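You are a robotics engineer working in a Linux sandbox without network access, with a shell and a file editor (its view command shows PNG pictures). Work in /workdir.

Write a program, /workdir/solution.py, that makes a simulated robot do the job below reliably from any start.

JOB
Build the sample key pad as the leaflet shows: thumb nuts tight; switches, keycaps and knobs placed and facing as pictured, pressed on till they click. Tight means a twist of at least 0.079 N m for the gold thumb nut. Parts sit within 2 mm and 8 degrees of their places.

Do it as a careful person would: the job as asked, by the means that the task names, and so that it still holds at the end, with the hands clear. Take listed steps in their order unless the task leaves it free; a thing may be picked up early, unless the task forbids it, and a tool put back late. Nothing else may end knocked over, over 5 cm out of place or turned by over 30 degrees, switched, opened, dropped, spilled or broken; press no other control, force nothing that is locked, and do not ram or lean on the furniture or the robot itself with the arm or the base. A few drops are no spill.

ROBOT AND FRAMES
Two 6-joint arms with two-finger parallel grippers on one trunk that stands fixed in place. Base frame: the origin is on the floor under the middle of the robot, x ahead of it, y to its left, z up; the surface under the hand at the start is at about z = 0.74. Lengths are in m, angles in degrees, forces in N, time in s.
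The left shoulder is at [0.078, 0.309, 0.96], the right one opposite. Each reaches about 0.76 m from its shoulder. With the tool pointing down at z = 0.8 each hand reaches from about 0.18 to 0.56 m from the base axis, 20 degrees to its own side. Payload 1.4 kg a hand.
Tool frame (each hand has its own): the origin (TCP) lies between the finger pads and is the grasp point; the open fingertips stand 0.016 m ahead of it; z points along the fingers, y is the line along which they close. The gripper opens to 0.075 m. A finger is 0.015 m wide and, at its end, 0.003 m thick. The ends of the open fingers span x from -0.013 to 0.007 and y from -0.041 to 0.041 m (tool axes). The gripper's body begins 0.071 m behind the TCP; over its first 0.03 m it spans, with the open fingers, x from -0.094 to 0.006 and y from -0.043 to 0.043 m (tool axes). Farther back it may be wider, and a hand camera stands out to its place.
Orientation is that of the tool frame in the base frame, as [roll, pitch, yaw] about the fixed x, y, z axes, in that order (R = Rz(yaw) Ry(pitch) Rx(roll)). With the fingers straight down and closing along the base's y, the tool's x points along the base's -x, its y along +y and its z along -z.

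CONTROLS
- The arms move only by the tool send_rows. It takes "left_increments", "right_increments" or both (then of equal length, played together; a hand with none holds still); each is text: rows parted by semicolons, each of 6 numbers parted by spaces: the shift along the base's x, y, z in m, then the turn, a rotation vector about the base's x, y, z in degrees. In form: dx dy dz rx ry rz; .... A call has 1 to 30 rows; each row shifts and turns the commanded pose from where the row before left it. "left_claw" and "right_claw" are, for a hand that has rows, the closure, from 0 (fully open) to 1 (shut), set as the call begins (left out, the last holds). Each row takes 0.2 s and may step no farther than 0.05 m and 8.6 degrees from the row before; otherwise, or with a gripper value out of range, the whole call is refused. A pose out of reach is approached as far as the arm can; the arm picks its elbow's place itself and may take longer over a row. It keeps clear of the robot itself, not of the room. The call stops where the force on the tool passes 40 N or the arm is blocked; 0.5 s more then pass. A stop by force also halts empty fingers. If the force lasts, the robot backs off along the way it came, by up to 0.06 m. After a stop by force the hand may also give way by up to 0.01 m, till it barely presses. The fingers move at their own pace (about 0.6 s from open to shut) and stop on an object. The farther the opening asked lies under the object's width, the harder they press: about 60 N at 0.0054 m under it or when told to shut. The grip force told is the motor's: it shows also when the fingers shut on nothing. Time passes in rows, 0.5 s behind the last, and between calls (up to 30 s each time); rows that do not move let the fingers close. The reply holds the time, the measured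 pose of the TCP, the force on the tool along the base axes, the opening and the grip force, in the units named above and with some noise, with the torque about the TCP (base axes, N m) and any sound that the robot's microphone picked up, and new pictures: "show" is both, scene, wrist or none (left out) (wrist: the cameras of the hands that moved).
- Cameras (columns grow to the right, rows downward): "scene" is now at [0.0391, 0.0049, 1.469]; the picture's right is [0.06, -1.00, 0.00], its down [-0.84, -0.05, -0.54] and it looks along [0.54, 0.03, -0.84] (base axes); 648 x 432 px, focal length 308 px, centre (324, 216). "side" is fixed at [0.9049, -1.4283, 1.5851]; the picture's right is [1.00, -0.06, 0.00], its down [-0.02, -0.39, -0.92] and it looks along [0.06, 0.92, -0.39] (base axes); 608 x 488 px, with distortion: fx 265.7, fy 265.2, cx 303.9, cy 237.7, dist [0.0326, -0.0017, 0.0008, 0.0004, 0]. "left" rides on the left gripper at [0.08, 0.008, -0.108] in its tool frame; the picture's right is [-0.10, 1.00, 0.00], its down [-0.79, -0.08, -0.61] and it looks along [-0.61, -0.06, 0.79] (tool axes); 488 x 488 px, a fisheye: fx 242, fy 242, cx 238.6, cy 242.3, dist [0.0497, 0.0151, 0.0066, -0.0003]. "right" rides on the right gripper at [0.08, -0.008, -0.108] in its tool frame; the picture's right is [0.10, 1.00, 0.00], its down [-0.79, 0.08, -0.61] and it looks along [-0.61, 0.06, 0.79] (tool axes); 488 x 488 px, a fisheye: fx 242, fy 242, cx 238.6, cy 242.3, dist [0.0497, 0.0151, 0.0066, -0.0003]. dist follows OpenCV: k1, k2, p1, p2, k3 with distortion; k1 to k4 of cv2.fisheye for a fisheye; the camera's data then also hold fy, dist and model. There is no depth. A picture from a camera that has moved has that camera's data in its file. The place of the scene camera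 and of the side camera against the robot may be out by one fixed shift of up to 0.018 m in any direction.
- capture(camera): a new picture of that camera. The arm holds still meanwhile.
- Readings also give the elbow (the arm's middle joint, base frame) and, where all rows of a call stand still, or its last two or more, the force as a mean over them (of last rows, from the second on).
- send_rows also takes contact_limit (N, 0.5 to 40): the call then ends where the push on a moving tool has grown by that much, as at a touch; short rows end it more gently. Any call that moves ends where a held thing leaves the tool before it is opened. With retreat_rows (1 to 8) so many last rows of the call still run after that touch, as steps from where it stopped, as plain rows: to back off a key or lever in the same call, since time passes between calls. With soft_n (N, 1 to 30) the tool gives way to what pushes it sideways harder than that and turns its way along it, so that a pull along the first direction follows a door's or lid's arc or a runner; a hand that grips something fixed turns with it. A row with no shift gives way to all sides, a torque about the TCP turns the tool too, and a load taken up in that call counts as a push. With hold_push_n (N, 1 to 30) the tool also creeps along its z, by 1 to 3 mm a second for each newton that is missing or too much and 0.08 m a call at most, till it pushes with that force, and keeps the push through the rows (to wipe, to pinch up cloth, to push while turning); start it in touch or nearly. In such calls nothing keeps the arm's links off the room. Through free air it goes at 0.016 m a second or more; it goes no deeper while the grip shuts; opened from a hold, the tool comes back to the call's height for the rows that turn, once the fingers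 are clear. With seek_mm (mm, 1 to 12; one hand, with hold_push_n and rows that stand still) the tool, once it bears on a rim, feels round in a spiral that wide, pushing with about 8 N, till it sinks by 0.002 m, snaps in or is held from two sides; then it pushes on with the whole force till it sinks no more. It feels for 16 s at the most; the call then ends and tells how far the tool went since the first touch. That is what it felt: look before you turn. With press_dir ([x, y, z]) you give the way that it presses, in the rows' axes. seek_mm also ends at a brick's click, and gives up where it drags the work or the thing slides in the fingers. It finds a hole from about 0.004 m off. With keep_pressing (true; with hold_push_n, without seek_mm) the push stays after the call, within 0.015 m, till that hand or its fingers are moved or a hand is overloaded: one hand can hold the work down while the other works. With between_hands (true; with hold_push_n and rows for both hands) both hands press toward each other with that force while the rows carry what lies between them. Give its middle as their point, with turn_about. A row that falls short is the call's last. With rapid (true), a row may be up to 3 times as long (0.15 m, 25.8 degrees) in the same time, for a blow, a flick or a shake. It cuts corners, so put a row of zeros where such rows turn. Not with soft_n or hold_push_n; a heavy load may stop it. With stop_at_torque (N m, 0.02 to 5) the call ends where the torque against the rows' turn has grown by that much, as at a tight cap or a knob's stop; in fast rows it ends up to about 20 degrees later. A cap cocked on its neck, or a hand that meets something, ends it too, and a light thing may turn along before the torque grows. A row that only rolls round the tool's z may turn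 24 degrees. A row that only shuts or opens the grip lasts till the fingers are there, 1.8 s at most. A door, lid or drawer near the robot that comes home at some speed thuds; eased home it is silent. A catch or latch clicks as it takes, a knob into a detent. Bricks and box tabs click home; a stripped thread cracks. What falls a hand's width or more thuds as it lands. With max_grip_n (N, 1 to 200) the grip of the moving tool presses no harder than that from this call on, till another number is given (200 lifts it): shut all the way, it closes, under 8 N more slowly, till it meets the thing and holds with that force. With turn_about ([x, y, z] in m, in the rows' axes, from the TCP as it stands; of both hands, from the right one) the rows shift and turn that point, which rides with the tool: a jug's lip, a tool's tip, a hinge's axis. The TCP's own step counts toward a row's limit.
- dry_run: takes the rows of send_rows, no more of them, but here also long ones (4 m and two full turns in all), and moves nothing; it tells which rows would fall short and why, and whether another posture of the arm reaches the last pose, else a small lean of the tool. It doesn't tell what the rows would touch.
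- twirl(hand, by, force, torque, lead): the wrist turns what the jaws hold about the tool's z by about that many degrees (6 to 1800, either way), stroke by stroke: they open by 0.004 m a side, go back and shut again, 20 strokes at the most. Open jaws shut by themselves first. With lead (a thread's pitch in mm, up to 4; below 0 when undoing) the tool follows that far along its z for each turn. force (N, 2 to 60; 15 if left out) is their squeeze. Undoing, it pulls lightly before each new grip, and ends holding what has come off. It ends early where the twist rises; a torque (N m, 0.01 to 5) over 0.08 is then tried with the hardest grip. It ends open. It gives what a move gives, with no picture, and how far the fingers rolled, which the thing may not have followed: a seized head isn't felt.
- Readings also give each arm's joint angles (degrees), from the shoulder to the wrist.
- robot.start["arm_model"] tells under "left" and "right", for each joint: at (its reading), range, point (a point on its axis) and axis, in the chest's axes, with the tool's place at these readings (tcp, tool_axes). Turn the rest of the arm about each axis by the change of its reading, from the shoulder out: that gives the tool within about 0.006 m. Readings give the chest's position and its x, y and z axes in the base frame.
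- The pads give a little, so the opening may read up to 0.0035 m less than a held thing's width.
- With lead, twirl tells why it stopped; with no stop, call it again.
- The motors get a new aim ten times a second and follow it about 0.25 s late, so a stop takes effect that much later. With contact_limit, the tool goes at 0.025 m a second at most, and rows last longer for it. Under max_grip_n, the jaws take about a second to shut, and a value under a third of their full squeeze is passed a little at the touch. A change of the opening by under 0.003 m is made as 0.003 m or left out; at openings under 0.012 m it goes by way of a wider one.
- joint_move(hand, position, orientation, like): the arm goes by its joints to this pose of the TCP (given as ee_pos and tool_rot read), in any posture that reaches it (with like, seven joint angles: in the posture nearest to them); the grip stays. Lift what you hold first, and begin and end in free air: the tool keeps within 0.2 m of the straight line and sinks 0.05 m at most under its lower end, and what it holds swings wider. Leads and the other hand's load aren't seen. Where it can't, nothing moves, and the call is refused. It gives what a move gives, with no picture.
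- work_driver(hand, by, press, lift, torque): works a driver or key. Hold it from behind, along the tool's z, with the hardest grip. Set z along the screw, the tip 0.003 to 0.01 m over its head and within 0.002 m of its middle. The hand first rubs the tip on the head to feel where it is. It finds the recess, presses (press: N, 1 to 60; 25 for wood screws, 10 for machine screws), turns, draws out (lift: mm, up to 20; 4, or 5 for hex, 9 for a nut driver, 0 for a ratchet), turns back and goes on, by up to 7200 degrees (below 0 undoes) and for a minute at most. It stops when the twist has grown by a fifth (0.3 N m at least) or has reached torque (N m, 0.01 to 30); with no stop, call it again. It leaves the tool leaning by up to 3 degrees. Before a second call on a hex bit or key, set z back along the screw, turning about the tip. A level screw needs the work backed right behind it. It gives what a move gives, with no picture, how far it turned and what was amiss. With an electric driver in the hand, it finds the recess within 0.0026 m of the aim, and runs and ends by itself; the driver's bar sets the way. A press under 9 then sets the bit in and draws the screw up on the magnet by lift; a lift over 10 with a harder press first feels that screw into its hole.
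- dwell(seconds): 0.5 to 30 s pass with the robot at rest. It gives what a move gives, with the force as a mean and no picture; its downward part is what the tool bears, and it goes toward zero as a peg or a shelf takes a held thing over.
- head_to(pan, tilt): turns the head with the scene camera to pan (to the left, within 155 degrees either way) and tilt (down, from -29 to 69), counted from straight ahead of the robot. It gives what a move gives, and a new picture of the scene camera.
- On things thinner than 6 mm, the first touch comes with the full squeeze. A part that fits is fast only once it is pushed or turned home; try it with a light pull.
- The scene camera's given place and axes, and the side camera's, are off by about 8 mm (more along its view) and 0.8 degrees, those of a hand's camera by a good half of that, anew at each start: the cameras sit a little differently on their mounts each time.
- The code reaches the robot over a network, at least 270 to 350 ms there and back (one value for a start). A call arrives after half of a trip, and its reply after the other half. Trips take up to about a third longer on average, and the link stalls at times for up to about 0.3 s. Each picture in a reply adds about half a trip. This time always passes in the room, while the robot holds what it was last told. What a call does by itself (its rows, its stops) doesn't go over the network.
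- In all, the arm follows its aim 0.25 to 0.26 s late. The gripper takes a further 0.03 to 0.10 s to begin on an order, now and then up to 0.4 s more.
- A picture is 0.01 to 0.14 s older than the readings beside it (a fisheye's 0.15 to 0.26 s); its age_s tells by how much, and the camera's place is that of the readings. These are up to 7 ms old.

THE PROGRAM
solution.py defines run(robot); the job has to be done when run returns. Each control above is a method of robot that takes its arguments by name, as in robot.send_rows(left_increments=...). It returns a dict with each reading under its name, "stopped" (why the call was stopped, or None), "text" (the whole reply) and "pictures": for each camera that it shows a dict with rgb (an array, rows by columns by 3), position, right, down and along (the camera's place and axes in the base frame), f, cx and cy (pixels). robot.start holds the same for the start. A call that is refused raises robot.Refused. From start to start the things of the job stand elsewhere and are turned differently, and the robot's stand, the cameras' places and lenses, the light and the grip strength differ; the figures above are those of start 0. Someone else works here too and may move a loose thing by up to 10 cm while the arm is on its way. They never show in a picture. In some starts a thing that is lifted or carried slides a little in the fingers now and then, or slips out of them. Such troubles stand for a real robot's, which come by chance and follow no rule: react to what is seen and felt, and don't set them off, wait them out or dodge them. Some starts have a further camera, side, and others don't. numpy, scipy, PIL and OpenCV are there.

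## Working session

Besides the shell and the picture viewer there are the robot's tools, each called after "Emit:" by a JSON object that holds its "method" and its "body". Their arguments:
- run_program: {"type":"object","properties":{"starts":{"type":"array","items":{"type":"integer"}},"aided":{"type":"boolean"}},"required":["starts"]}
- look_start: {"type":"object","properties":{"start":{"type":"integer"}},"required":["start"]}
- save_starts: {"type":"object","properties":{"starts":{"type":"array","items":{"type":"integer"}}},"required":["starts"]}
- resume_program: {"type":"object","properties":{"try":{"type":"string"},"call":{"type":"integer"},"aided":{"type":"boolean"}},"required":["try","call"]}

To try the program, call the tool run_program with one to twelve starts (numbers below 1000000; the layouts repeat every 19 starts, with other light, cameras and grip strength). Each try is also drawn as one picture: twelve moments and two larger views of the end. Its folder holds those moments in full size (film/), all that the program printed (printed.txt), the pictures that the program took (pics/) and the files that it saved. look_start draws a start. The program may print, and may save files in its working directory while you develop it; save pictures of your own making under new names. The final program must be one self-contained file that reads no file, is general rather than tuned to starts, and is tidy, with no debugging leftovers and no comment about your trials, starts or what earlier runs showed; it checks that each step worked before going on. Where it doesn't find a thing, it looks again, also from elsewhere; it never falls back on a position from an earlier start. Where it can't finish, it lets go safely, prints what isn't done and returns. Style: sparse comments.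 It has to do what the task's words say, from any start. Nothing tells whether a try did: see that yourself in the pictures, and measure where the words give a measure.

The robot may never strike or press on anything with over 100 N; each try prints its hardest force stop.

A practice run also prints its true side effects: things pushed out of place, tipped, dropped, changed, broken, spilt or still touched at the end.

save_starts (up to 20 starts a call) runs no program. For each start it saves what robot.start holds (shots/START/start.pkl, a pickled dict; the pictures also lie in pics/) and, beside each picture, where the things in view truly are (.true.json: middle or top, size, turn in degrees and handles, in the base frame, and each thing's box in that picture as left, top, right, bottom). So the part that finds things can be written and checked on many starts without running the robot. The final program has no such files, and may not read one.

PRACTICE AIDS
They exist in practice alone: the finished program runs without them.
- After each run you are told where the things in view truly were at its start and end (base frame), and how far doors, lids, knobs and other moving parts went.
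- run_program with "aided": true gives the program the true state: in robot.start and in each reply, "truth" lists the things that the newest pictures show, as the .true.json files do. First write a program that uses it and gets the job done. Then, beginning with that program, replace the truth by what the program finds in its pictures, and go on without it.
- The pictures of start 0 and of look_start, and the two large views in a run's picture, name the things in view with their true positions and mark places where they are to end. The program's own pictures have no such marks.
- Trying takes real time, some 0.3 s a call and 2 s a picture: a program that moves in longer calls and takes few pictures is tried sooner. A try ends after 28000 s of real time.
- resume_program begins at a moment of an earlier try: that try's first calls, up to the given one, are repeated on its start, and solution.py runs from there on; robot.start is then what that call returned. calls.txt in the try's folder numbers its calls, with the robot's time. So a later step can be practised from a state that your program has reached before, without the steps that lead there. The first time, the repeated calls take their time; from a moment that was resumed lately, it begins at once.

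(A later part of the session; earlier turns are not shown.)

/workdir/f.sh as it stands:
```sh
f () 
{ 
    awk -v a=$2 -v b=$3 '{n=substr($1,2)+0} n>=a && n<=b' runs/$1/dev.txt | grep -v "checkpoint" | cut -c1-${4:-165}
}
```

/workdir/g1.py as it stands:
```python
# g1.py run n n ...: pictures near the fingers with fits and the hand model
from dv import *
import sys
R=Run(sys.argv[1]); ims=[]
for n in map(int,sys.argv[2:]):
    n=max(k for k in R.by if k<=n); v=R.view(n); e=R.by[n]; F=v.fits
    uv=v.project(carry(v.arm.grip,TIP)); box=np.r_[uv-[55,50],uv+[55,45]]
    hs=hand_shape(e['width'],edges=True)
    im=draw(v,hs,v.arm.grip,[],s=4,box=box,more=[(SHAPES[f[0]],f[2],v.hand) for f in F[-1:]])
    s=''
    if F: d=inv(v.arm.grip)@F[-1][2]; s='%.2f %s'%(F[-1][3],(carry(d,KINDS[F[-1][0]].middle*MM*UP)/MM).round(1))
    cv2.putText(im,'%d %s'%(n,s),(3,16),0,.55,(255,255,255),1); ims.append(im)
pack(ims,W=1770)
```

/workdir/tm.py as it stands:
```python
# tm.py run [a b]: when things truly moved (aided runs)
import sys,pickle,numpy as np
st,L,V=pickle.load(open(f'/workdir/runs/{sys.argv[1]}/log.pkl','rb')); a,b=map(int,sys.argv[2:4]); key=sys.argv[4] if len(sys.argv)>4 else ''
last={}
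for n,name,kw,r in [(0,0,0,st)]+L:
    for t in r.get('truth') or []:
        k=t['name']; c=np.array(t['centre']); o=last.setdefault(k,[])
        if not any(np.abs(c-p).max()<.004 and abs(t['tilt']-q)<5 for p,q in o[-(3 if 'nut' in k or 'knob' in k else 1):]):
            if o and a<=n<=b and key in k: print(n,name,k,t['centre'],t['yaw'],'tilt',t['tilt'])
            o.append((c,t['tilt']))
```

View /workdir/v/a.png

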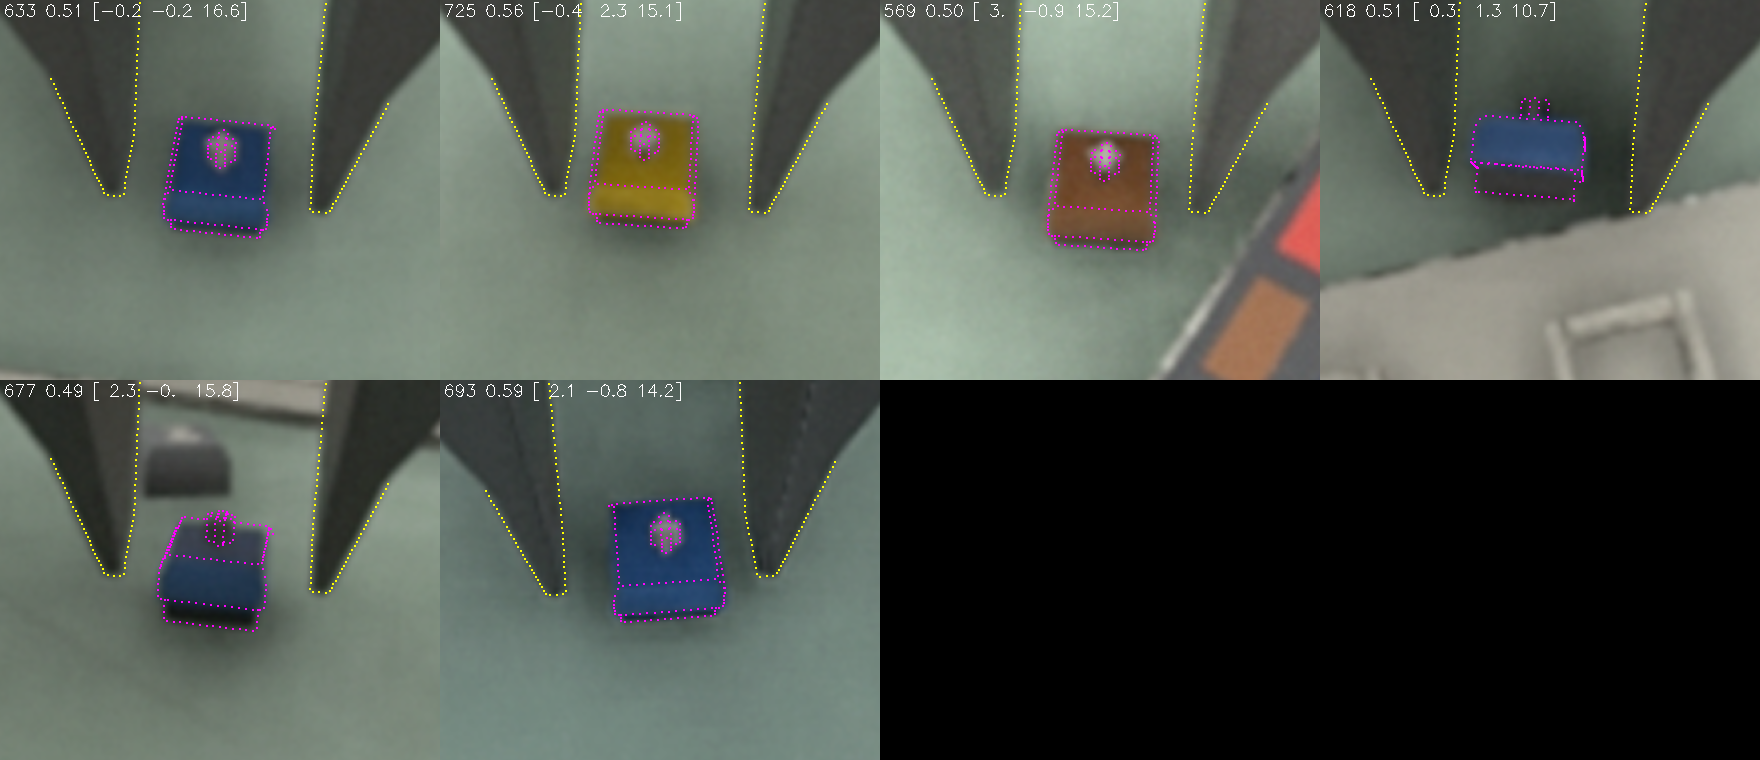

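```bash
cd /workdir; export OMP_NUM_THREADS=1 OPENBLAS_NUM_THREADS=1; . ./f.sh; f 043_start72 283 312 150; python3 g1.py 043_start72 288 299 302 305 372 375 444 447; python3 tm.py 043_start72 280 450 nut
```

```text
[283 590s]   confirm gold nut True pics 1 q 0.90 moved [-1.3 -0.1  0.1 -0.1 -0.1 -3.4]
[285 593s]   grip miss [ 2.1  0.4 -1.3] q 0.87
[288 596s]     held q ['0.65', '0.72'] [-0.4  0.3  0.  -0.  -0.1 -0. ]
[288 596s]   grip True w 13.0 off [-1.8  0.4  0.3  0.  -0.5  0. ]
[290 599s]     held q ['0.56', '0.63'] [0.1 0.  0.  0.  0.  0.1]
[295 607s]   confirm gold nut True pics 1 q 0.76 moved [ -0.    0.6   0.1   0.1   0.  -11.9]
[295 607s]   put gold nut [ -0.7   1.1   0.1   0.1   0.  -11.9]
[295 607s] plan gold nut tilt 0 right at [ 361. -239.  761.] swing -23 tilt 0 clash 0 direct
[297 612s]   confirm gold nut True pics 1 q 0.77 moved [ 0.2 -0.5 -0.1  0.  -0.1 -0.6]
[299 615s]   grip miss [ 1.1 -0.3 -0.6] q 0.43
[302 618s]     held q ['0.39', '0.75'] [  1.3   0.1  -0.1   2.2 -30.4   0.3]
[302 618s]   grip True w 12.6 off [  8.3  -0.7   2.6  -2.2 -30.7  -0.3]
[305 627s]     held q ['0.73', '0.74'] [-0.1  0.1 -0.   0.1 -0.3 -0.5]
[305 627s]     pad ('q 0.55', array([-0.4, -0.5,  1.4,  0.2, -0.4,  1. ]))
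[305 627s]   sight  layer [0. 0. 0.] part [ 1.1  2.4 17.8  0.  -0.6 -1.4]
[306 630s]   peck aim [-3.9 -2.3  0. ] landed [-5.5 -1.2  0.5] over rim 2.4 Fz 7.2
[307 630s]     held q ['0.73', '0.75'] [ 0.1  0.  -0.   0.2  0.1 -0.4]
[307 630s]     pad ('q 0.59', array([ 0.8,  2. , -0.7, -0. ,  0.3, -0.3]))
[307 630s]     pad ('q 0.51', array([ 2.2, -0.1,  3.4, -0. , -0.3,  0.1]))
[307 630s]   sight T layer [-1.1  1.7  0.1] part [-2.6 -3.   7.   0.4  2.6  0.4]
[308 634s]   peck aim [ 0.5 -0.4  0. ] landed [-0.8  0.3  0.2] over rim -1.8 Fz 4.6
[309 641s]   spin 0 -205 lag 0.3 Tz 0.02 w 12.6 at [ 14.8 -18.9  -5.4]
287 send_rows gold thumb nut [0.254, -0.211, 0.769] 141.0 tilt 0
289 send_rows gold thumb nut [0.374, -0.23, 0.767] 145.0 tilt 1
291 send_rows gold thumb nut [0.372, -0.231, 0.748] 145.0 tilt 0
292 send_rows gold thumb nut [0.346, 0.079, 0.77] 55.0 tilt 0
303 send_rows gold thumb nut [0.315, -0.089, 0.787] -68.0 tilt 32
306 send_rows gold thumb nut [0.321, -0.089, 0.78] -66.0 tilt 35
308 send_rows gold thumb nut [0.317, -0.091, 0.778] -66.0 tilt 34
309 send_rows gold thumb nut [0.346, 0.079, 0.77] 55.0 tilt 0
309 send_rows gold thumb nut [0.325, -0.099, 0.772] 90.0 tilt 31
310 send_rows gold thumb nut [0.323, -0.1, 0.777] 90.0 tilt 32
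311 send_rows gold thumb nut [0.285, -0.142, 0.79] -133.0 tilt 14
312 send_rows gold thumb nut [0.346, 0.079, 0.77] 55.0 tilt 0
312 send_rows gold thumb nut [0.316, -0.094, 0.79] -66.0 tilt 34
313 send_rows gold thumb nut [0.324, -0.096, 0.773] -66.0 tilt 34
315 send_rows gold thumb nut [0.317, -0.087, 0.775] -65.0 tilt 33
316 send_rows gold thumb nut [0.346, 0.079, 0.77] 55.0 tilt 0
317 send_rows gold thumb nut [0.324, -0.093, 0.78] 90.0 tilt 32
318 send_rows gold thumb nut [0.285, -0.136, 0.788] -132.0 tilt 13
319 send_rows gold thumb nut [0.316, -0.09, 0.786] -65.0 tilt 33
320 send_rows gold thumb nut [0.346, 0.079, 0.77] 55.0 tilt 0
320 send_rows gold thumb nut [0.321, -0.086, 0.779] -65.0 tilt 34
322 send_rows gold thumb nut [0.317, -0.089, 0.777] -64.0 tilt 34
323 send_rows gold thumb nut [0.322, -0.094, 0.775] 91.0 tilt 33
324 send_rows gold thumb nut [0.346, 0.079, 0.77] 55.0 tilt 0
324 send_rows gold thumb nut [0.321, -0.094, 0.781] 91.0 tilt 33
325 send_rows gold thumb nut [0.284, -0.139, 0.79] -131.0 tilt 13
326 send_rows gold thumb nut [0.316, -0.092, 0.79] -64.0 tilt 34
327 send_rows gold thumb nut [0.346, 0.079, 0.77] 55.0 tilt 0
327 send_rows gold thumb nut [0.322, -0.089, 0.78] -64.0 tilt 35
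329 send_rows gold thumb nut [0.318, -0.088, 0.778] -64.0 tilt 34
331 send_rows gold thumb nut [0.328, -0.09, 0.773] -66.0 tilt 34
332 capture gold thumb nut [0.346, 0.079, 0.77] 55.0 tilt 0
354 send_rows gold thumb nut [0.323, -0.094, 0.775] 92.0 tilt 32
355 send_rows gold thumb nut [0.322, -0.094, 0.781] 92.0 tilt 32
356 send_rows gold thumb nut [0.287, -0.137, 0.787] -125.0 tilt 14
357 send_rows gold thumb nut [0.346, 0.079, 0.77] 56.0 tilt 0
357 send_rows gold thumb nut [0.317, -0.09, 0.787] -65.0 tilt 33
358 send_rows gold thumb nut [0.317, -0.089, 0.806] -65.0 tilt 33
359 send_rows gold thumb nut [0.377, -0.231, 0.764] 155.0 tilt 30
360 capture gold thumb nut [0.346, 0.079, 0.77] 56.0 tilt 0
361 send_rows gold thumb nut [0.372, -0.232, 0.75] 155.0 tilt 31
363 send_rows gold thumb nut [0.367, -0.234, 0.747] 157.0 tilt 0
371 send_rows gold thumb nut [0.369, -0.233, 0.77] 157.0 tilt 1
372 capture gold thumb nut [0.346, 0.079, 0.77] 56.0 tilt 0
373 send_rows gold thumb nut [0.316, -0.087, 0.789] -75.0 tilt 31
375 send_rows gold thumb nut [0.321, -0.089, 0.78] -72.0 tilt 34
378 send_rows gold thumb nut [0.323, -0.094, 0.775] 84.0 tilt 33
379 send_rows gold thumb nut [0.346, 0.079, 0.77] 56.0 tilt 0
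379 send_rows gold thumb nut [0.321, -0.094, 0.781] 84.0 tilt 33
380 send_rows gold thumb nut [0.284, -0.14, 0.789] -138.0 tilt 13
381 send_rows gold thumb nut [0.317, -0.092, 0.791] -72.0 tilt 33
382 send_rows gold thumb nut [0.346, 0.079, 0.77] 56.0 tilt 0
382 send_rows gold thumb nut [0.327, -0.093, 0.773] -73.0 tilt 33
384 send_rows gold thumb nut [0.317, -0.087, 0.774] -72.0 tilt 35
388 send_rows gold thumb nut [0.319, -0.087, 0.778] -72.0 tilt 35
389 capture gold thumb nut [0.346, 0.079, 0.77] 56.0 tilt 0
399 send_rows gold thumb nut [0.323, -0.094, 0.775] 84.0 tilt 32
400 send_rows gold thumb nut [0.322, -0.094, 0.781] 84.0 tilt 32
401 send_rows gold thumb nut [0.285, -0.136, 0.789] -138.0 tilt 12
402 send_rows gold thumb nut [0.346, 0.079, 0.77] 56.0 tilt 0
402 send_rows gold thumb nut [0.317, -0.09, 0.787] -72.0 tilt 33
403 send_rows gold thumb nut [0.323, -0.09, 0.78] -71.0 tilt 34
405 send_rows gold thumb nut [0.316, -0.091, 0.777] -71.0 tilt 32
406 send_rows gold thumb nut [0.346, 0.079, 0.77] 56.0 tilt 0
406 send_rows gold thumb nut [0.326, -0.099, 0.773] 85.0 tilt 30
407 send_rows gold thumb nut [0.324, -0.099, 0.779] 85.0 tilt 30
408 send_rows gold thumb nut [0.285, -0.141, 0.789] -138.0 tilt 12
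409 send_rows gold thumb nut [0.346, 0.079, 0.77] 56.0 tilt 0
409 send_rows gold thumb nut [0.316, -0.094, 0.79] -71.0 tilt 32
410 send_rows gold thumb nut [0.323, -0.091, 0.78] -71.0 tilt 33
412 send_rows gold thumb nut [0.316, -0.092, 0.778] -71.0 tilt 33
413 send_rows gold thumb nut [0.346, 0.079, 0.77] 56.0 tilt 0
413 send_rows gold thumb nut [0.324, -0.101, 0.772] 85.0 tilt 31
414 send_rows gold thumb nut [0.323, -0.101, 0.778] 85.0 tilt 31
415 send_rows gold thumb nut [0.284, -0.142, 0.79] -138.0 tilt 13
416 send_rows gold thumb nut [0.346, 0.079, 0.77] 56.0 tilt 0
416 send_rows gold thumb nut [0.316, -0.093, 0.79] -71.0 tilt 33
417 send_rows gold thumb nut [0.323, -0.089, 0.78] -71.0 tilt 33
421 send_rows gold thumb nut [0.316, -0.091, 0.777] -71.0 tilt 33
422 send_rows gold thumb nut [0.346, 0.079, 0.77] 56.0 tilt 0
422 send_rows gold thumb nut [0.325, -0.099, 0.773] 85.0 tilt 31
423 send_rows gold thumb nut [0.324, -0.099, 0.779] 85.0 tilt 31
424 send_rows gold thumb nut [0.284, -0.141, 0.789] -137.0 tilt 12
425 send_rows gold thumb nut [0.346, 0.079, 0.77] 56.0 tilt 0
425 send_rows gold thumb nut [0.316, -0.094, 0.789] -71.0 tilt 33
426 send_rows gold thumb nut [0.324, -0.096, 0.773] -72.0 tilt 33
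428 send_rows gold thumb nut [0.317, -0.083, 0.775] -70.0 tilt 33
429 capture gold thumb nut [0.346, 0.079, 0.77] 56.0 tilt 0
430 send_rows gold thumb nut [0.317, -0.082, 0.793] -71.0 tilt 33
431 send_rows gold thumb nut [0.376, -0.231, 0.764] 150.0 tilt 29
433 send_rows gold thumb nut [0.375, -0.232, 0.75] 149.0 tilt 29
434 send_rows gold thumb nut [0.346, 0.079, 0.77] 56.0 tilt 0
435 send_rows gold thumb nut [0.37, -0.231, 0.747] 152.0 tilt 0
443 send_rows gold thumb nut [0.369, -0.23, 0.768] 152.0 tilt 0
445 send_rows gold thumb nut [0.317, -0.091, 0.789] -68.0 tilt 1
446 send_rows gold thumb nut [0.346, 0.079, 0.77] 56.0 tilt 0
448 send_rows gold thumb nut [0.325, -0.09, 0.777] -66.0 tilt 1
450 send_rows gold thumb nut [0.32, -0.091, 0.777] -66.0 tilt 1
```

View /workdir/v/a.png

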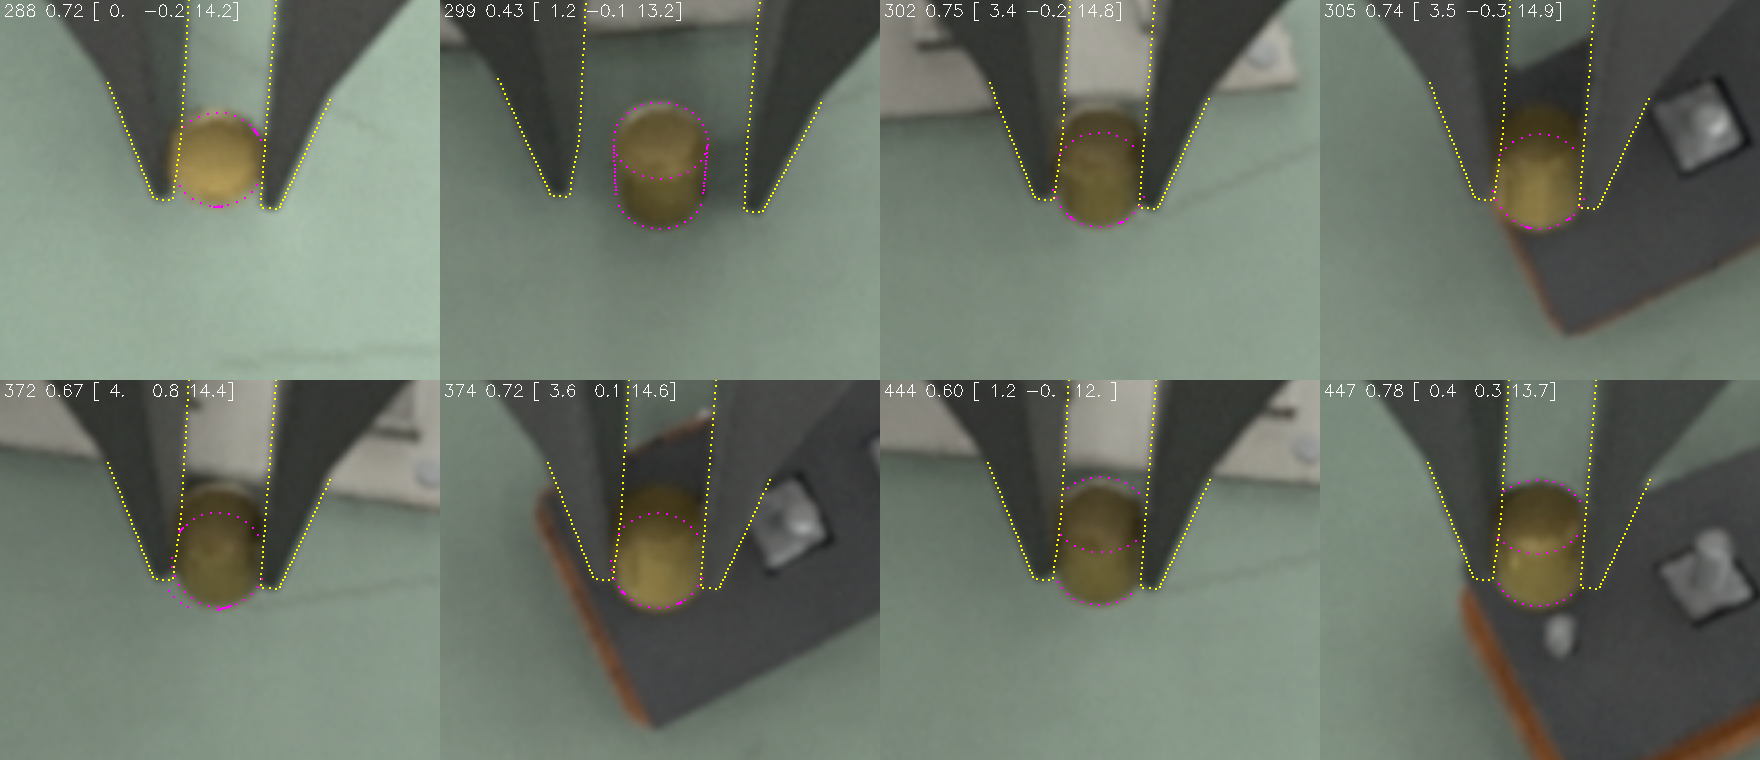

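```bash
cd /workdir; export OMP_NUM_THREADS=1 OPENBLAS_NUM_THREADS=1; . ./f.sh; for r in 58 62 69 64 59; do echo == $r; grep -n "STEP nut\|STEP switch red\|STUCK\|grip True" runs/043_start$r/dev.txt | sed -n '4,16p' | cut -d: -f2- | cut -c1-130; done; cat pk.py
```

```text
== 58
[133 262s]   grip True w 45.4 off [-0.7  0.2  0.5  0.8 -0.3  0. ]
[146 286s] === STEP nut gold -85
[155 302s]   grip True w 12.6 off [ 0.5 -0.1  0.6 -0.1 -0.2  0. ]
[195 426s] === STEP nut gold 85
[203 443s]   grip True w 12.8 off [ 0.4 -0.2  0.8  0.1 -0.2 -0. ]
[273 709s]   STUCK the gold nut does not go in
[283 731s] === STEP nut gold 85
[292 748s]   grip True w 12.6 off [  9.1  -0.9   1.5  -2.7 -26.5  -1.2]
[344 895s]   STUCK the gold nut does not go in
[353 913s] === STEP nut gold 85
[360 924s]   grip True w 12.6 off [  7.5  -1.    0.4  -3.  -27.4  -1.4]
[415 1093s]   STUCK the gold nut does not go in
[425 1111s] === STEP nut gold 85
== 62
[144 296s]   grip True w 45.5 off [ 0.2  0.1 -0.1  0.3  0.   0. ]
[161 331s] === STEP nut gold -85
[173 357s]   grip True w 12.7 off [-0.2 -0.1  1.6 -0.1  0.2 -0. ]
[202 417s]   STUCK the right wrist cannot turn there
[206 425s]   STUCK something is in the way of the gold nut
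[214 437s] === STEP nut gold -85
[223 458s]   grip True w 12.5 off [ 0.4 -0.   0.5 -0.1 -0.1  0. ]
[263 580s] === STEP nut gold 85
[271 598s]   grip True w 12.7 off [-0.8 -0.2  1.1 -0.2 -0.4  0. ]
[311 728s] === STEP switch red -58.0
[334 766s]   grip True w 14.3 off [-5.   0.1  4.9  1.5  0.4  2. ]
[350 794s]   grip True w 14.3 off [-0.9  0.1  1.4  0.1  0.1 -0.4]
[371 835s]   grip True w 14.3 off [-2.5 -0.5 -0.2 -0.6 -0.2  1. ]
== 69
[131 265s] === STEP nut gold -85
[138 278s]   grip True w 12.7 off [ 0.1 -0.6 -0.  -0.1  0.1  0.1]
[153 301s]   grip True w 12.7 off [-0.1 -0.1  1.4 -0.1 -0.7 -0. ]
[201 435s] === STEP nut gold 85
[213 457s]   grip True w 12.7 off [-3.5 -0.2 -0.2 -0.  -0.2  0. ]
[231 487s]   grip True w 12.7 off [ 0.2  0.2 -0.4  1.2 -5.8  0. ]
[240 508s]   STUCK the right wrist cannot turn there
[249 521s] === STEP nut gold 85
[256 533s]   grip True w 12.7 off [-1.   0.2  1.6  0.1  0.1 -0. ]
[269 562s]   STUCK the right wrist cannot turn there
[278 575s] === STEP nut gold 85
[285 586s]   grip True w 12.6 off [-0. -0.  0. -0. -0. -0.]
[325 708s] === STEP switch red -58.0
== 64
[121 246s]   grip True w 10.5 off [-1.9 -0.1  0.2 -0.1  0.1  0.1]
[121 246s]   STUCK the board does not go over the studs
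[136 275s]   grip True w 10.5 off [-0.9 -0.   0.6 -0.2 -0.3  0.2]
[159 314s]   grip True w 45.2 off [-0.3  0.1  0.4  0.3  0.1  0.1]
[174 338s] === STEP nut gold -85
[242 469s]   grip True w 12.1 off [ 0.4  1.3 -2.8 -0.1 -0.5  0.2]
[258 495s]   grip True w 12.9 off [-0.9  0.2  1.4  0.2 -0.  -0. ]
[303 622s] === STEP nut gold 85
[361 708s]   grip True w 12.9 off [ 1.5  0.2 -0.1  0.2 -6.   0. ]
[372 733s]   STUCK the right wrist cannot turn there
[382 753s] === STEP nut gold 85
[390 773s]   grip True w 12.9 off [-3.4 -1.6  2.4 -4.7  9.9  0. ]
[437 909s] === STEP switch red -58.0
== 59
[135 254s]   grip True w 10.6 off [-0.4 -0.2  0.5 -0.3 -0.1  0.1]
[155 289s]   grip True w 45.2 off [-0.1  0.1  1.1  0.6  0.1  0.2]
[167 309s] === STEP nut gold -85
[174 319s]   grip True w 12.9 off [ 0.4 -0.1  1.1  0.1 -0.2 -0. ]
[220 451s] === STEP nut gold 85
[227 461s]   grip True w 12.5 off [-1.7  0.1  1.6 -0.  -0.2  0. ]
[243 490s]   grip True w 12.5 off [-0.5 -0.2  0.3 -0.1 -0.9 -0. ]
[285 617s] === STEP switch red -58.0
[292 630s]   grip True w 14.4 off [ 0.3  0.2  0.7  0.3  0.2 -0.6]
[306 650s]   grip True w 14.4 off [-0.3  0.1  0.7  0.2 -0.3 -0.3]
[324 684s]   grip True w 14.4 off [-0.6  0.2 -0.4 -0.2 -0.7 -0.1]
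[366 760s]   grip True w 14.4 off [ 4.5  0.4 -6.4  1.6 -0.1  1.9]
[384 795s]   grip True w 14.4 off [ 0.8  0.2  0.4  0.2  0.1 -0. ]
# pk.py run first last: pecks and presses with the truth (pad frame, mm from the seat)
import sys,re,pickle,numpy as np
run=sys.argv[1]; a,b=map(int,sys.argv[2:4])
log={e[0]:e for e in pickle.load(open(f'/workdir/runs/{run}/log.pkl','rb'))[1]}
key='none'
for l in open(f'/workdir/runs/{run}/dev.txt'):
    m=re.match(r'\[(\d+) ',l)
    if not m: continue
    n=int(m.group(1))
    if 'STEP' in l: k=l.split('STEP ')[1].split(); key={'board':'pad board','plate':'switch plate'}.get(k[0],k[1]); x=float(k[2]); z=dict(switch=11,cap=20,knob=18,nut=15,board=11,plate=5,base=0)[k[0]]
    if a<=n<=b and re.search('peck|  press|sight|snap|STUCK|STEP',l):
        s=''
        tr=log[n][3].get('truth') or []
        B=[t for t in tr if t['name']=='key pad base']; P=[t for t in tr if key in t['name']]
        if B and P and re.search('peck|press',l):
            B=B[0]; an=np.radians(B['yaw']); R=np.array([[np.cos(an),np.sin(an),0],[-np.sin(an),np.cos(an),0],[0,0,1]])
            d,t=min(((R@(np.array(t['centre'])-B['centre'])*1000-[x,0,z],t) for t in P),key=lambda e:np.linalg.norm(e[0]))
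            s='TRUE %.0f %.0f %.0f yaw %d tilt %d'%(*d,(t['yaw']-B['yaw'])%360,t['tilt'])
        print(n,re.sub(r'\s+',' ',l.split('] ',1)[1].replace("{'touching': True}",'T').replace('landed','ld').replace('over rim','h')).replace('[ ','[')[:75],s)
```

```bash
cd /workdir; export OMP_NUM_THREADS=1 OPENBLAS_NUM_THREADS=1; . ./f.sh; python3 pk.py 043_start58 203 245; echo; f 043_start58 203 222 120 | grep "held\|spin"; echo; python3 pk.py 043_start62 173 206;  f 043_start62 173 206 120 | grep "held\|spin"
```

```text
206  sight layer [0.3 0.4 0.1] part [-1.1 1. 20.7 -0. 0.2 -0.3]  
207  peck aim [-2.3 3.9 0. ] ld [0.3 4. -0.3] h 0.3 Fz 8.8  TRUE 1 2 7 yaw 357 tilt 1
208  sight T layer [-0.1 0.7 0.3] part [-0.2 1.9 6.9 -24.2 -4.1 -1.3]  
209  peck aim [-2.9 3.9 0. ] ld [-0. 5.1 0.3] h 2.3 Fz 9.9  TRUE 1 1 9 yaw 357 tilt 27
210  sight T layer [1.1 0.4 0. ] part [-2. 3.9 7.2 -0.4 0.2 0.8]  
211  peck aim [-1.2 -0.4 0. ] ld [-0.1 1.2 0.1] h -1.4 Fz 6.5  TRUE 0 -3 8 yaw 356 tilt 29
216  peck aim [-3.5 3.5 0. ] ld [-2.3 5.5 0.1] h 0.5 Fz 5.6  TRUE 1 3 10 yaw 356 tilt 29
217  sight T layer [1.5 1.6 0.4] part [-2.6 4.7 7.1 1.7 -0.6 -0.3]  
218  peck aim [-1.2 -0.9 0. ] ld [-0.5 0.1 -0.1] h -2.1 Fz 7.0  TRUE 0 -3 8 yaw 356 tilt 29
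223  peck aim [-3.4 3. 0. ] ld [-2.4 6.4 0.2] h -3.9 Fz 1.7  TRUE 3 5 6 yaw 356 tilt 30
224  sight T layer [0.1 0.1 0. ] part [-0.9 8.9 7.1 2.5 -0.4 0.3]  
225  peck aim [-1.2 -1.5 0. ] ld [-0.3 0.8 0.1] h -1.3 Fz 6.2  TRUE -2 -3 5 yaw 356 tilt 29
230  peck aim [-3.4 2.4 0. ] ld [-1.6 3. 0.3] h 2.0 Fz 9.4  TRUE -2 -1 8 yaw 356 tilt 30
231  sight T layer [0.9 0.9 0.2] part [-2.5 0.9 7.2 2.2 -0.7 0.4]  
232  peck aim [-3.6 2.7 0. ] ld [-1.5 4.5 0.1] h 1.1 Fz 7.2  TRUE 1 2 10 yaw 356 tilt 30
233  sight T layer [1.4 1.4 0.3] part [-2.1 3.8 7.2 2.1 -0.4 -0. ]  
234  peck aim [-1.6 -1.4 0. ] ld [-1. -0.4 0. ] h -2.2 Fz 6.0  TRUE 0 -3 8 yaw 356 tilt 29
239  peck aim [-3.8 2.5 0. ] ld [-3.1 4.3 0.2] h -0.5 Fz 5.8  TRUE 0 2 10 yaw 356 tilt 29
240  sight T layer [-0.3 0.4 0.2] part [-1.5 5. 7.4 1.8 -0.4 0.4]  
241  peck aim [-1.3 -1.5 0. ] ld [-0.5 -0.6 0.1] h -4.4 Fz 5.7  TRUE -1 -3 5 yaw 356 tilt 28

[203 443s]     held q ['0.59', '0.68'] [-0.2 -0.5 -0.2 -0.5  0.1  0. ]
[206 456s]     held q ['0.66', '0.70'] [-0.   0.1  0.   0.2  0.   0. ]
[208 460s]     held q ['0.49', '0.59'] [ -0.   -1.1   0.2 -24.2  -4.1  -1.2]
[210 465s]     held q ['0.63', '0.73'] [ 0.1  0.1 -0.1 -2.7  0.9  0.2]
[212 475s]   spin 0 -215 lag 0.1 Tz 0.01 w 12.8 at [ 14.7 -12.5  -3. ]
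[217 492s]     held q ['0.75', '0.75'] [ 0.  -0.  -0.  -0.4 -0.1 -0.1]
[219 502s]   spin 0 -216 lag 0.1 Tz -0.05 w 12.8 at [ 14.6 -12.4  -3.1]

175  sight layer [-0.5 0.4 -0.2] part [-1.1 -0.2 19.9 5.6 2.5 -0.4]  
176  peck aim [-2.3 3.9 0. ] ld [-3.4 3.5 -0.1] h -0.6 Fz 7.7  TRUE 2 7 7 yaw 171 tilt 7
177  sight T layer [-0.1 -0.3 0.2] part [-2.2 4.9 7.4 -0. 0. -0.5]  
178  peck aim [0.3 0.1 0. ] ld [-0.2 -0.4 0.1] h -0.1 Fz 7.4  TRUE 1 1 7 yaw 171 tilt 7
179  sight T layer [0.1 -1.1 0.5] part [-0.3 0.7 7.1 -0.9 0.5 -0. ]  
180  peck aim [0.4 -0.1 0. ] ld [1.3 -1.5 0. ] h 0.4 Fz 7.9  TRUE 0 -1 8 yaw 172 tilt 6
181  sight T layer [-0.6 0.4 -0.3] part [1.9 -3.2 7.8 -0.7 0.1 0.9]  
182  peck aim [-0.3 0.5 0. ] ld [-5.3 0.8 -0.3] h 0.0 Fz 7.2  TRUE -4 6 7 yaw 171 tilt 6
183  sight T layer [0.2 -0.9 0.5] part [-6.4 2.2 7.3 -0.4 1. -1.2]  
184  peck aim [0.7 -0.1 0. ] ld [0.9 -1.4 0.1] h 0.2 Fz 9.4  TRUE 0 -1 8 yaw 172 tilt 6
185  sight T layer [-0.6 0.3 -0.3] part [2.4 -1.8 7.5 21.5 -5.7 2.4]  
186  peck aim [0.3 0.4 0. ] ld [-0. -0.2 0.4] h 0.4 Fz 5.8  TRUE 1 3 7 yaw 167 tilt 29
187  sight T layer [0. 0. -0.] part [0.1 -0.4 7.6 -1.2 0.2 0.5]  
188  peck aim [0.1 0.5 0. ] ld [-1.4 -0.3 0.5] h 0.5 Fz 7.3  TRUE 0 4 7 yaw 167 tilt 30
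189  sight T layer [-0. -0.3 0.2] part [-1.2 0.1 7.9 -1.4 0.9 0.3]  
190  peck aim [1.8 0.8 0. ] ld [-0.1 -0.5 0.2] h 0.7 Fz 6.0  TRUE 1 3 8 yaw 167 tilt 30
191  sight T layer [-0.1 -0.2 0.1] part [-0.2 -0.7 8.3 -1.9 1.2 0.3]  
192  peck aim [-0.8 4.9 0. ] ld [-0.1 3.8 0.4] h -1.5 Fz 5.3  TRUE 4 6 5 yaw 168 tilt 30
193  sight T layer [0.5 0.1 -0. ] part [-0.5 3.6 7.3 -1.2 0.1 0.4]  
194  peck aim [1.8 1.4 0. ] ld [0.5 0.2 0.3] h -0.6 Fz 4.8  TRUE 2 3 5 yaw 167 tilt 30
195  sight T layer [0.3 0. -0. ] part [0.3 0.2 6.4 -1.9 1. 0.3]  
196  peck aim [2.5 1.3 0. ] ld [0.8 0.4 0.3] h 0.4 Fz 5.8  TRUE 3 3 6 yaw 168 tilt 30
197  sight T layer [0.2 0.1 -0. ] part [1.1 0.6 7.5 -1.5 0.5 0.6]  
198  peck aim [2.8 0.7 0. ] ld [1.9 -0.4 0.1] h 1.1 Fz 6.8  TRUE 3 2 7 yaw 167 tilt 30
199  sight T layer [0. 0. -0.] part [1.9 0. 8.3 -1.7 0.9 -0.5]  
200  peck aim [-0.3 0.1 0. ] ld [-2. -1.3 0.3] h 1.9 Fz 7.7  TRUE -1 3 8 yaw 168 tilt 30
201  sight T layer [-0.1 0.1 -0.1] part [-1.7 -1.6 9.2 -1.4 0.5 1.1]  
202  peck aim [1.3 3. 0. ] ld [0.6 0.5 0.1] h -1.7 Fz 3.9  TRUE 2 3 5 yaw 167 tilt 30
202  STUCK the right wrist cannot turn there  
206  STUCK something is in the way of the gold nut  
[173 357s]     held q ['0.65', '0.71'] [ 0.1  0.1 -0.2 -0.2  0.1  0. ]
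[175 361s]     held q ['0.53', '0.63'] [-0.4  0.5  0.2  5.4  2.2  0. ]
[177 365s]     held q ['0.39', '0.38'] [ 0.2 -0.2 -0.   0.  -0.1 -0. ]
[179 369s]     held q ['0.46', '0.44'] [-0.   0.1 -0.  -0.   0.   0. ]
[181 373s]     held q ['0.45', '0.53'] [-0.1  0.2  0.   0.2 -0.1 -0. ]
[183 377s]     held q ['0.46', '0.49'] [ 0.1 -0.  -0.   0.  -0.1  0. ]
[185 381s]     held q ['0.41', '0.71'] [ 0.2  0.8 -0.2 22.5 -6.1  1.5]
[187 385s]     held q ['0.74', '0.77'] [-0.  -0.3 -0.   0.1 -0.1 -0. ]
[189 389s]     held q ['0.76', '0.76'] [ 0.2  0.1  0.   0.3 -0.3  0.1]
[191 393s]     held q ['0.75', '0.77'] [-0.2 -0.1 -0.  -0.2  0.2 -0.1]
[193 397s]     held q ['0.76', '0.77'] [ 0.   0.1  0.   0.4 -0.   0.1]
[195 401s]     held q ['0.76', '0.77'] [-0.1 -0.1 -0.  -0.4  0.1 -0. ]
[197 405s]     held q ['0.76', '0.77'] [ 0.1  0.   0.   0.1 -0.2  0.1]
[199 409s]     held q ['0.76', '0.77'] [-0.  -0.  -0.  -0.2  0.2 -0.2]
[201 413s]     held q ['0.75', '0.75'] [ 0.1  0.3  0.   0.6 -0.3  0.4]
[205 422s]     held q ['0.63', '0.72'] [ 0.3  0.2 -0.  -0.8  0.8 -0.2]
```

```bash
cd /workdir; export OMP_NUM_THREADS=1 OPENBLAS_NUM_THREADS=1; . ./f.sh; f 043_start64 90 150 150 | grep -v "held q\|    pad "; echo; f 043_start65 0 130 170 | grep -v "held q\|    pad " | head -60; cat t6.py
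```

```text
[98 199s] bearings right [ 1.91  0.24  0.01 -2.56  0.01 -3.83] missing ['gold nut'] sightings 99 misfit [ 5.67 24.34]
[98 199s] plan board tilt 0 left at [335. 221. 760.] swing 22 tilt 15 clash 0 direct
[101 218s]   confirm board True pics 1 q 0.83 moved [-0.3  1.4  0.1 -0.4  0.1 -0.2]
[103 221s]   grip miss [ 0.9 -1.5 -0.6] q 0.82
[106 225s]   grip True w 10.5 off [-1.   0.   0.5  0.2  0.   0.1]
[106 225s]   STUCK the board does not go over the studs
[114 237s]   confirm board True pics 1 q 0.85 moved [-0.2  0.3  1.2  0.2 -0.4 -0.2]
[114 237s]   put board [ 0.8  3.2  1.2  0.2 -0.4 -0.2]
[114 237s] === STEP board None 0
[114 237s] plan board tilt 0 left at [316. 250. 760.] swing 40 tilt 15 clash 0 direct
[116 239s]   confirm board True pics 1 q 0.84 moved [-0.3  0.2 -0.2 -0.1 -0.  -0.1]
[118 242s]   grip miss [ 1.7  0.2 -0.7] q 0.81
[121 246s]   grip True w 10.5 off [-1.9 -0.1  0.2 -0.1  0.1  0.1]
[121 246s]   STUCK the board does not go over the studs
[129 262s]   confirm board True pics 1 q 0.84 moved [-0.2 -0.2  2.2 -0.8  0.4 -0.1]
[129 262s]   put board [-0.4  0.5  2.2 -0.8  0.4  0.1]
[129 262s] === STEP board None 0
[129 262s] plan board tilt 0 left at [302. 233. 760.] swing 15 tilt 0 clash 0 direct
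[131 269s]   confirm board True pics 1 q 0.83 moved [ 1.2 -0.6 -1.3  0.5  0.1  0.3]
[133 272s]   grip miss [ 1.  -0.8 -0.6] q 0.80
[136 275s]   grip True w 10.5 off [-0.9 -0.   0.6 -0.2 -0.3  0.2]
[141 284s]   sight  layer [0. 0. 0.] part [-0.6 44.3 20.4 -0.8 -0.2  0.4]
[143 290s]   peck aim [0. 0. 0.] landed [ 0.6 -1.  -0.4] over rim -0.8 Fz 2.0
[144 292s]   peck aim [-0.6  0.6  0.2] landed [-1.  -0.7  0.1] over rim -5.5 Fz 0.0
[150 299s]   checked board False q 0.79 [-0.1 -0.1 -0.2 -0.8 -0.2 -0.1] [([0.327, -0.018, 0.766], -90.0, 0)] [([0.328, -0.019, 0.755], -90.0, 0)]
[150 299s] === STEP plate None 0
[150 299s] plan plate tilt 0 left at [515. 275. 771.] swing -88 tilt 0 clash 21 direct

[41 76s] bearings left [ 0.04 -1.54  1.89  2.39  1.44  4.32] missing ['white cap', 'blue switch', 'yellow switch'] sightings 55 misfit [ 3.47 12.58]
[41 76s] === STEP base None 0
[41 76s] site [0.32 0.  ] -90.0 ['green cap', 'gold nut']
[41 76s] plan green cap tilt 0 left at [343.  53. 760.] swing -24 tilt 0 clash 0 via left at [487.  -2. 759.] swing -84 tilt 0
[43 100s]   confirm green cap True pics 1 q 0.72 moved [-0.5  1.9 -0.7  0.2 -0.2 -0.9]
[45 104s]   grip miss [ 1.  -1.4 -1. ] q 0.55
[48 107s]   grip True w 16.9 off [-1.4  0.2  0.7  0.3  0.1 -1.1]
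[55 119s]   confirm green cap True pics 1 q 0.64 moved [-0.8 -1.3 -0.   0.1  0.  -0.5]
[55 119s]   put green cap [-2.1 -1.4 -0.   0.1  0.  -0.4]
[55 119s] site [0.32 0.  ] -90.0 ['gold nut']
[55 119s] plan gold nut tilt 0 left at [327. -70. 760.] swing 54 tilt 0 clash 0 via left at [442. 136. 760.] swing 23 tilt 0
[58 130s]   confirm gold nut True pics 1 q 0.78 moved [ 2.6  0.9  0.2 -0.1 -0.  -1.8]
[60 133s]   grip miss [ 0.7  2.1 -1.7] q 0.46
[63 136s]   grip True w 12.7 off [-2.  -0.1  2.   0.4  3.4  0. ]
[70 148s]   confirm gold nut True pics 1 q 0.71 moved [-2.1 -0.7  0.2 -0.  -0.  -4.5]
[70 148s]   put gold nut [-2.4 -0.9  0.2 -0.  -0.  -4.3]
[70 148s] site [0.32 0.  ] -90.0 []
[70 148s] plan base tilt 0 left at [419. 220. 758.] swing -15 tilt 0 clash 0 direct
[72 153s]   confirm base True pics 1 q 0.78 moved [ 1.  -1.3 -0.4  0.2 -0.4  0.1]
[74 156s]   grip miss [ 0.7 -0.3  0.2] q 0.72
[77 160s]   grip True w 48.8 off [-0.8 -0.1 -0.  -0.4  0.1 -0. ]
[78 163s]    >> send_rows stopped in row 9 (left hand): the held thing left the tool; the commanded pose is now the measured one
[79 164s]   STUCK the left arm was stopped on its way
[79 164s]   SEARCH base
[82 167s]   found base [0.41 0.15 0.76] tilt 18 [([0.421, 0.143, 0.763], 134.0, 19)]
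[82 167s] === STEP base None 0
[82 167s] site [0.32 0.  ] -90.0 []
[82 167s] plan base tilt 18 left at [404. 142. 766.] swing -21 tilt 18 clash 7 direct
[84 171s]   confirm base True pics 1 q 0.76 moved [-1.2  0.   1.1 -0.2 -0.  -0.3]
[94 186s]   grip miss [ 0.8  1.1 -1.9] q 0.70
[97 190s]   grip True w 48.8 off [ 0.2 -0.2  2.  -0.9  0.2  0.2]
[100 198s]   STUCK something is in the way of the base
[108 212s]   confirm base True pics 1 q 0.78 moved [-0.7  0.5  2.8  0.4  0.1  0. ]
[108 212s]   put base [-1.1  0.9  2.8  0.4  0.1 -0.1]
[108 212s] === STEP base None 0
[108 212s] site [0.32 0.  ] -90.0 []
[108 212s] plan base tilt 0 left at [360. 237. 759.] swing -63 tilt 0 clash 0 direct
[110 214s]   confirm base True pics 1 q 0.82 moved [-1.1  0.9 -0.4 -0.1 -0.1 -0.2]
[112 218s]   grip miss [0.9 0.2 0. ] q 0.77
[115 222s]   grip True w 48.8 off [ 0.2 -0.   0.   0.1 -0.   0.1]
[118 229s]   STUCK something is in the way of the base
[126 243s]   confirm base True pics 1 q 0.78 moved [-0.3  0.2  2.7  0.2  0.1  0.1]
[126 243s]   put base [0.1 1.4 2.7 0.2 0.1 0.2]
[126 243s] === STEP base None 0
[126 243s] site [0.32 0.  ] -90.0 []
[126 243s] plan base tilt 0 left at [359. 238. 759.] swing -63 tilt 0 clash 0 direct
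[128 245s]   confirm base True pics 1 q 0.79 moved [ 0.4  0.  -0.1  0.1 -0.1  0.1]
[130 249s]   grip miss [ 0.8  0.3 -0.4] q 0.78
from t5 import *
def desc(arm,P): 
    h=yaw_of(P@pose(R=rz(90)))-90; return '%s sw%d p%d'%(arm.side[0],wrap(h-arm.bearing(P[:3,3])),round(np.degrees(np.arccos(-P[2,2]))))
for k in map(int,sys.argv[1:]):
    D,J=bench(k); t0=time.time(); Ts,_=pickle.load(open('/tmp/st%d.pkl'%k,'rb'))
    used=[]
    for t in J.small:
        p=next(p for p in D.parts if p[0] in t.name and not any(p is u for u in used)); used.append(p)
        t.rests(p[2] if p[3]<3 else t.lying(p[2][:3,3],rz(yaw_of(p[2]))@ry(p[3]))); 
    J.map([v for v in map(D.view,D.survey) if k!=8 or v.arm.side=='left'])
    J.ready=[J.arms[0]]; log=[]; slow=[0]
    def pick(arm,thing,G):
        P=thing.T@G; c=J.clash_meter(thing)(P); log.append('%s:%s%s'%(thing.name[:7] if thing.kind not in('nut','knob') else thing.kind,desc(arm,P),' C%d'%c if c>25 else ''))
        J.heights(); arm.held,arm.hold,thing.T=thing,inv(thing.squared(G)),None; return True
    def put(arm,T):
        t=arm.held; arm.held=None; rest=min(t.spec.rests,key=lambda r:abs(r-tilt_of(T))); log[-1]+='>(%.2f,%.2f)'%tuple(T[:2,3])
        t.rests(t.lying(carry(T,t.middle)*[1,1,0]+TABLE*UP,rz(yaw_of(T@pose(R=rz(90)))-90)@ry(rest)))
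    def mount(arm,seat): arm.held=None
    def check(arm,thing,seat): thing.seat=seat; J.base.shape=Shape().add(J.base.shape).add(thing.shape,seat)
    J.pick,J.put,J.thread,J.screw_on,J.press_on,J.check=pick,put,mount,mount,mount,check
    J.get_bearings=lambda arm:J.ready.append(arm)
    for s in J.steps:
        t1=time.time()
        try: J.step(*s)
        except Stuck as e: log.append('!!! %s'%e)
        slow.append(time.time()-t1)
    print(k,'moves',len(log),'%.0fs max %.0fs'%(sum(slow),max(slow)),'; '.join(l for l in log if 'C' in l or '!!!' in l or "p50" in l or "yel" in l and k==8 or "blue" in l and k==15),flush=True)
```

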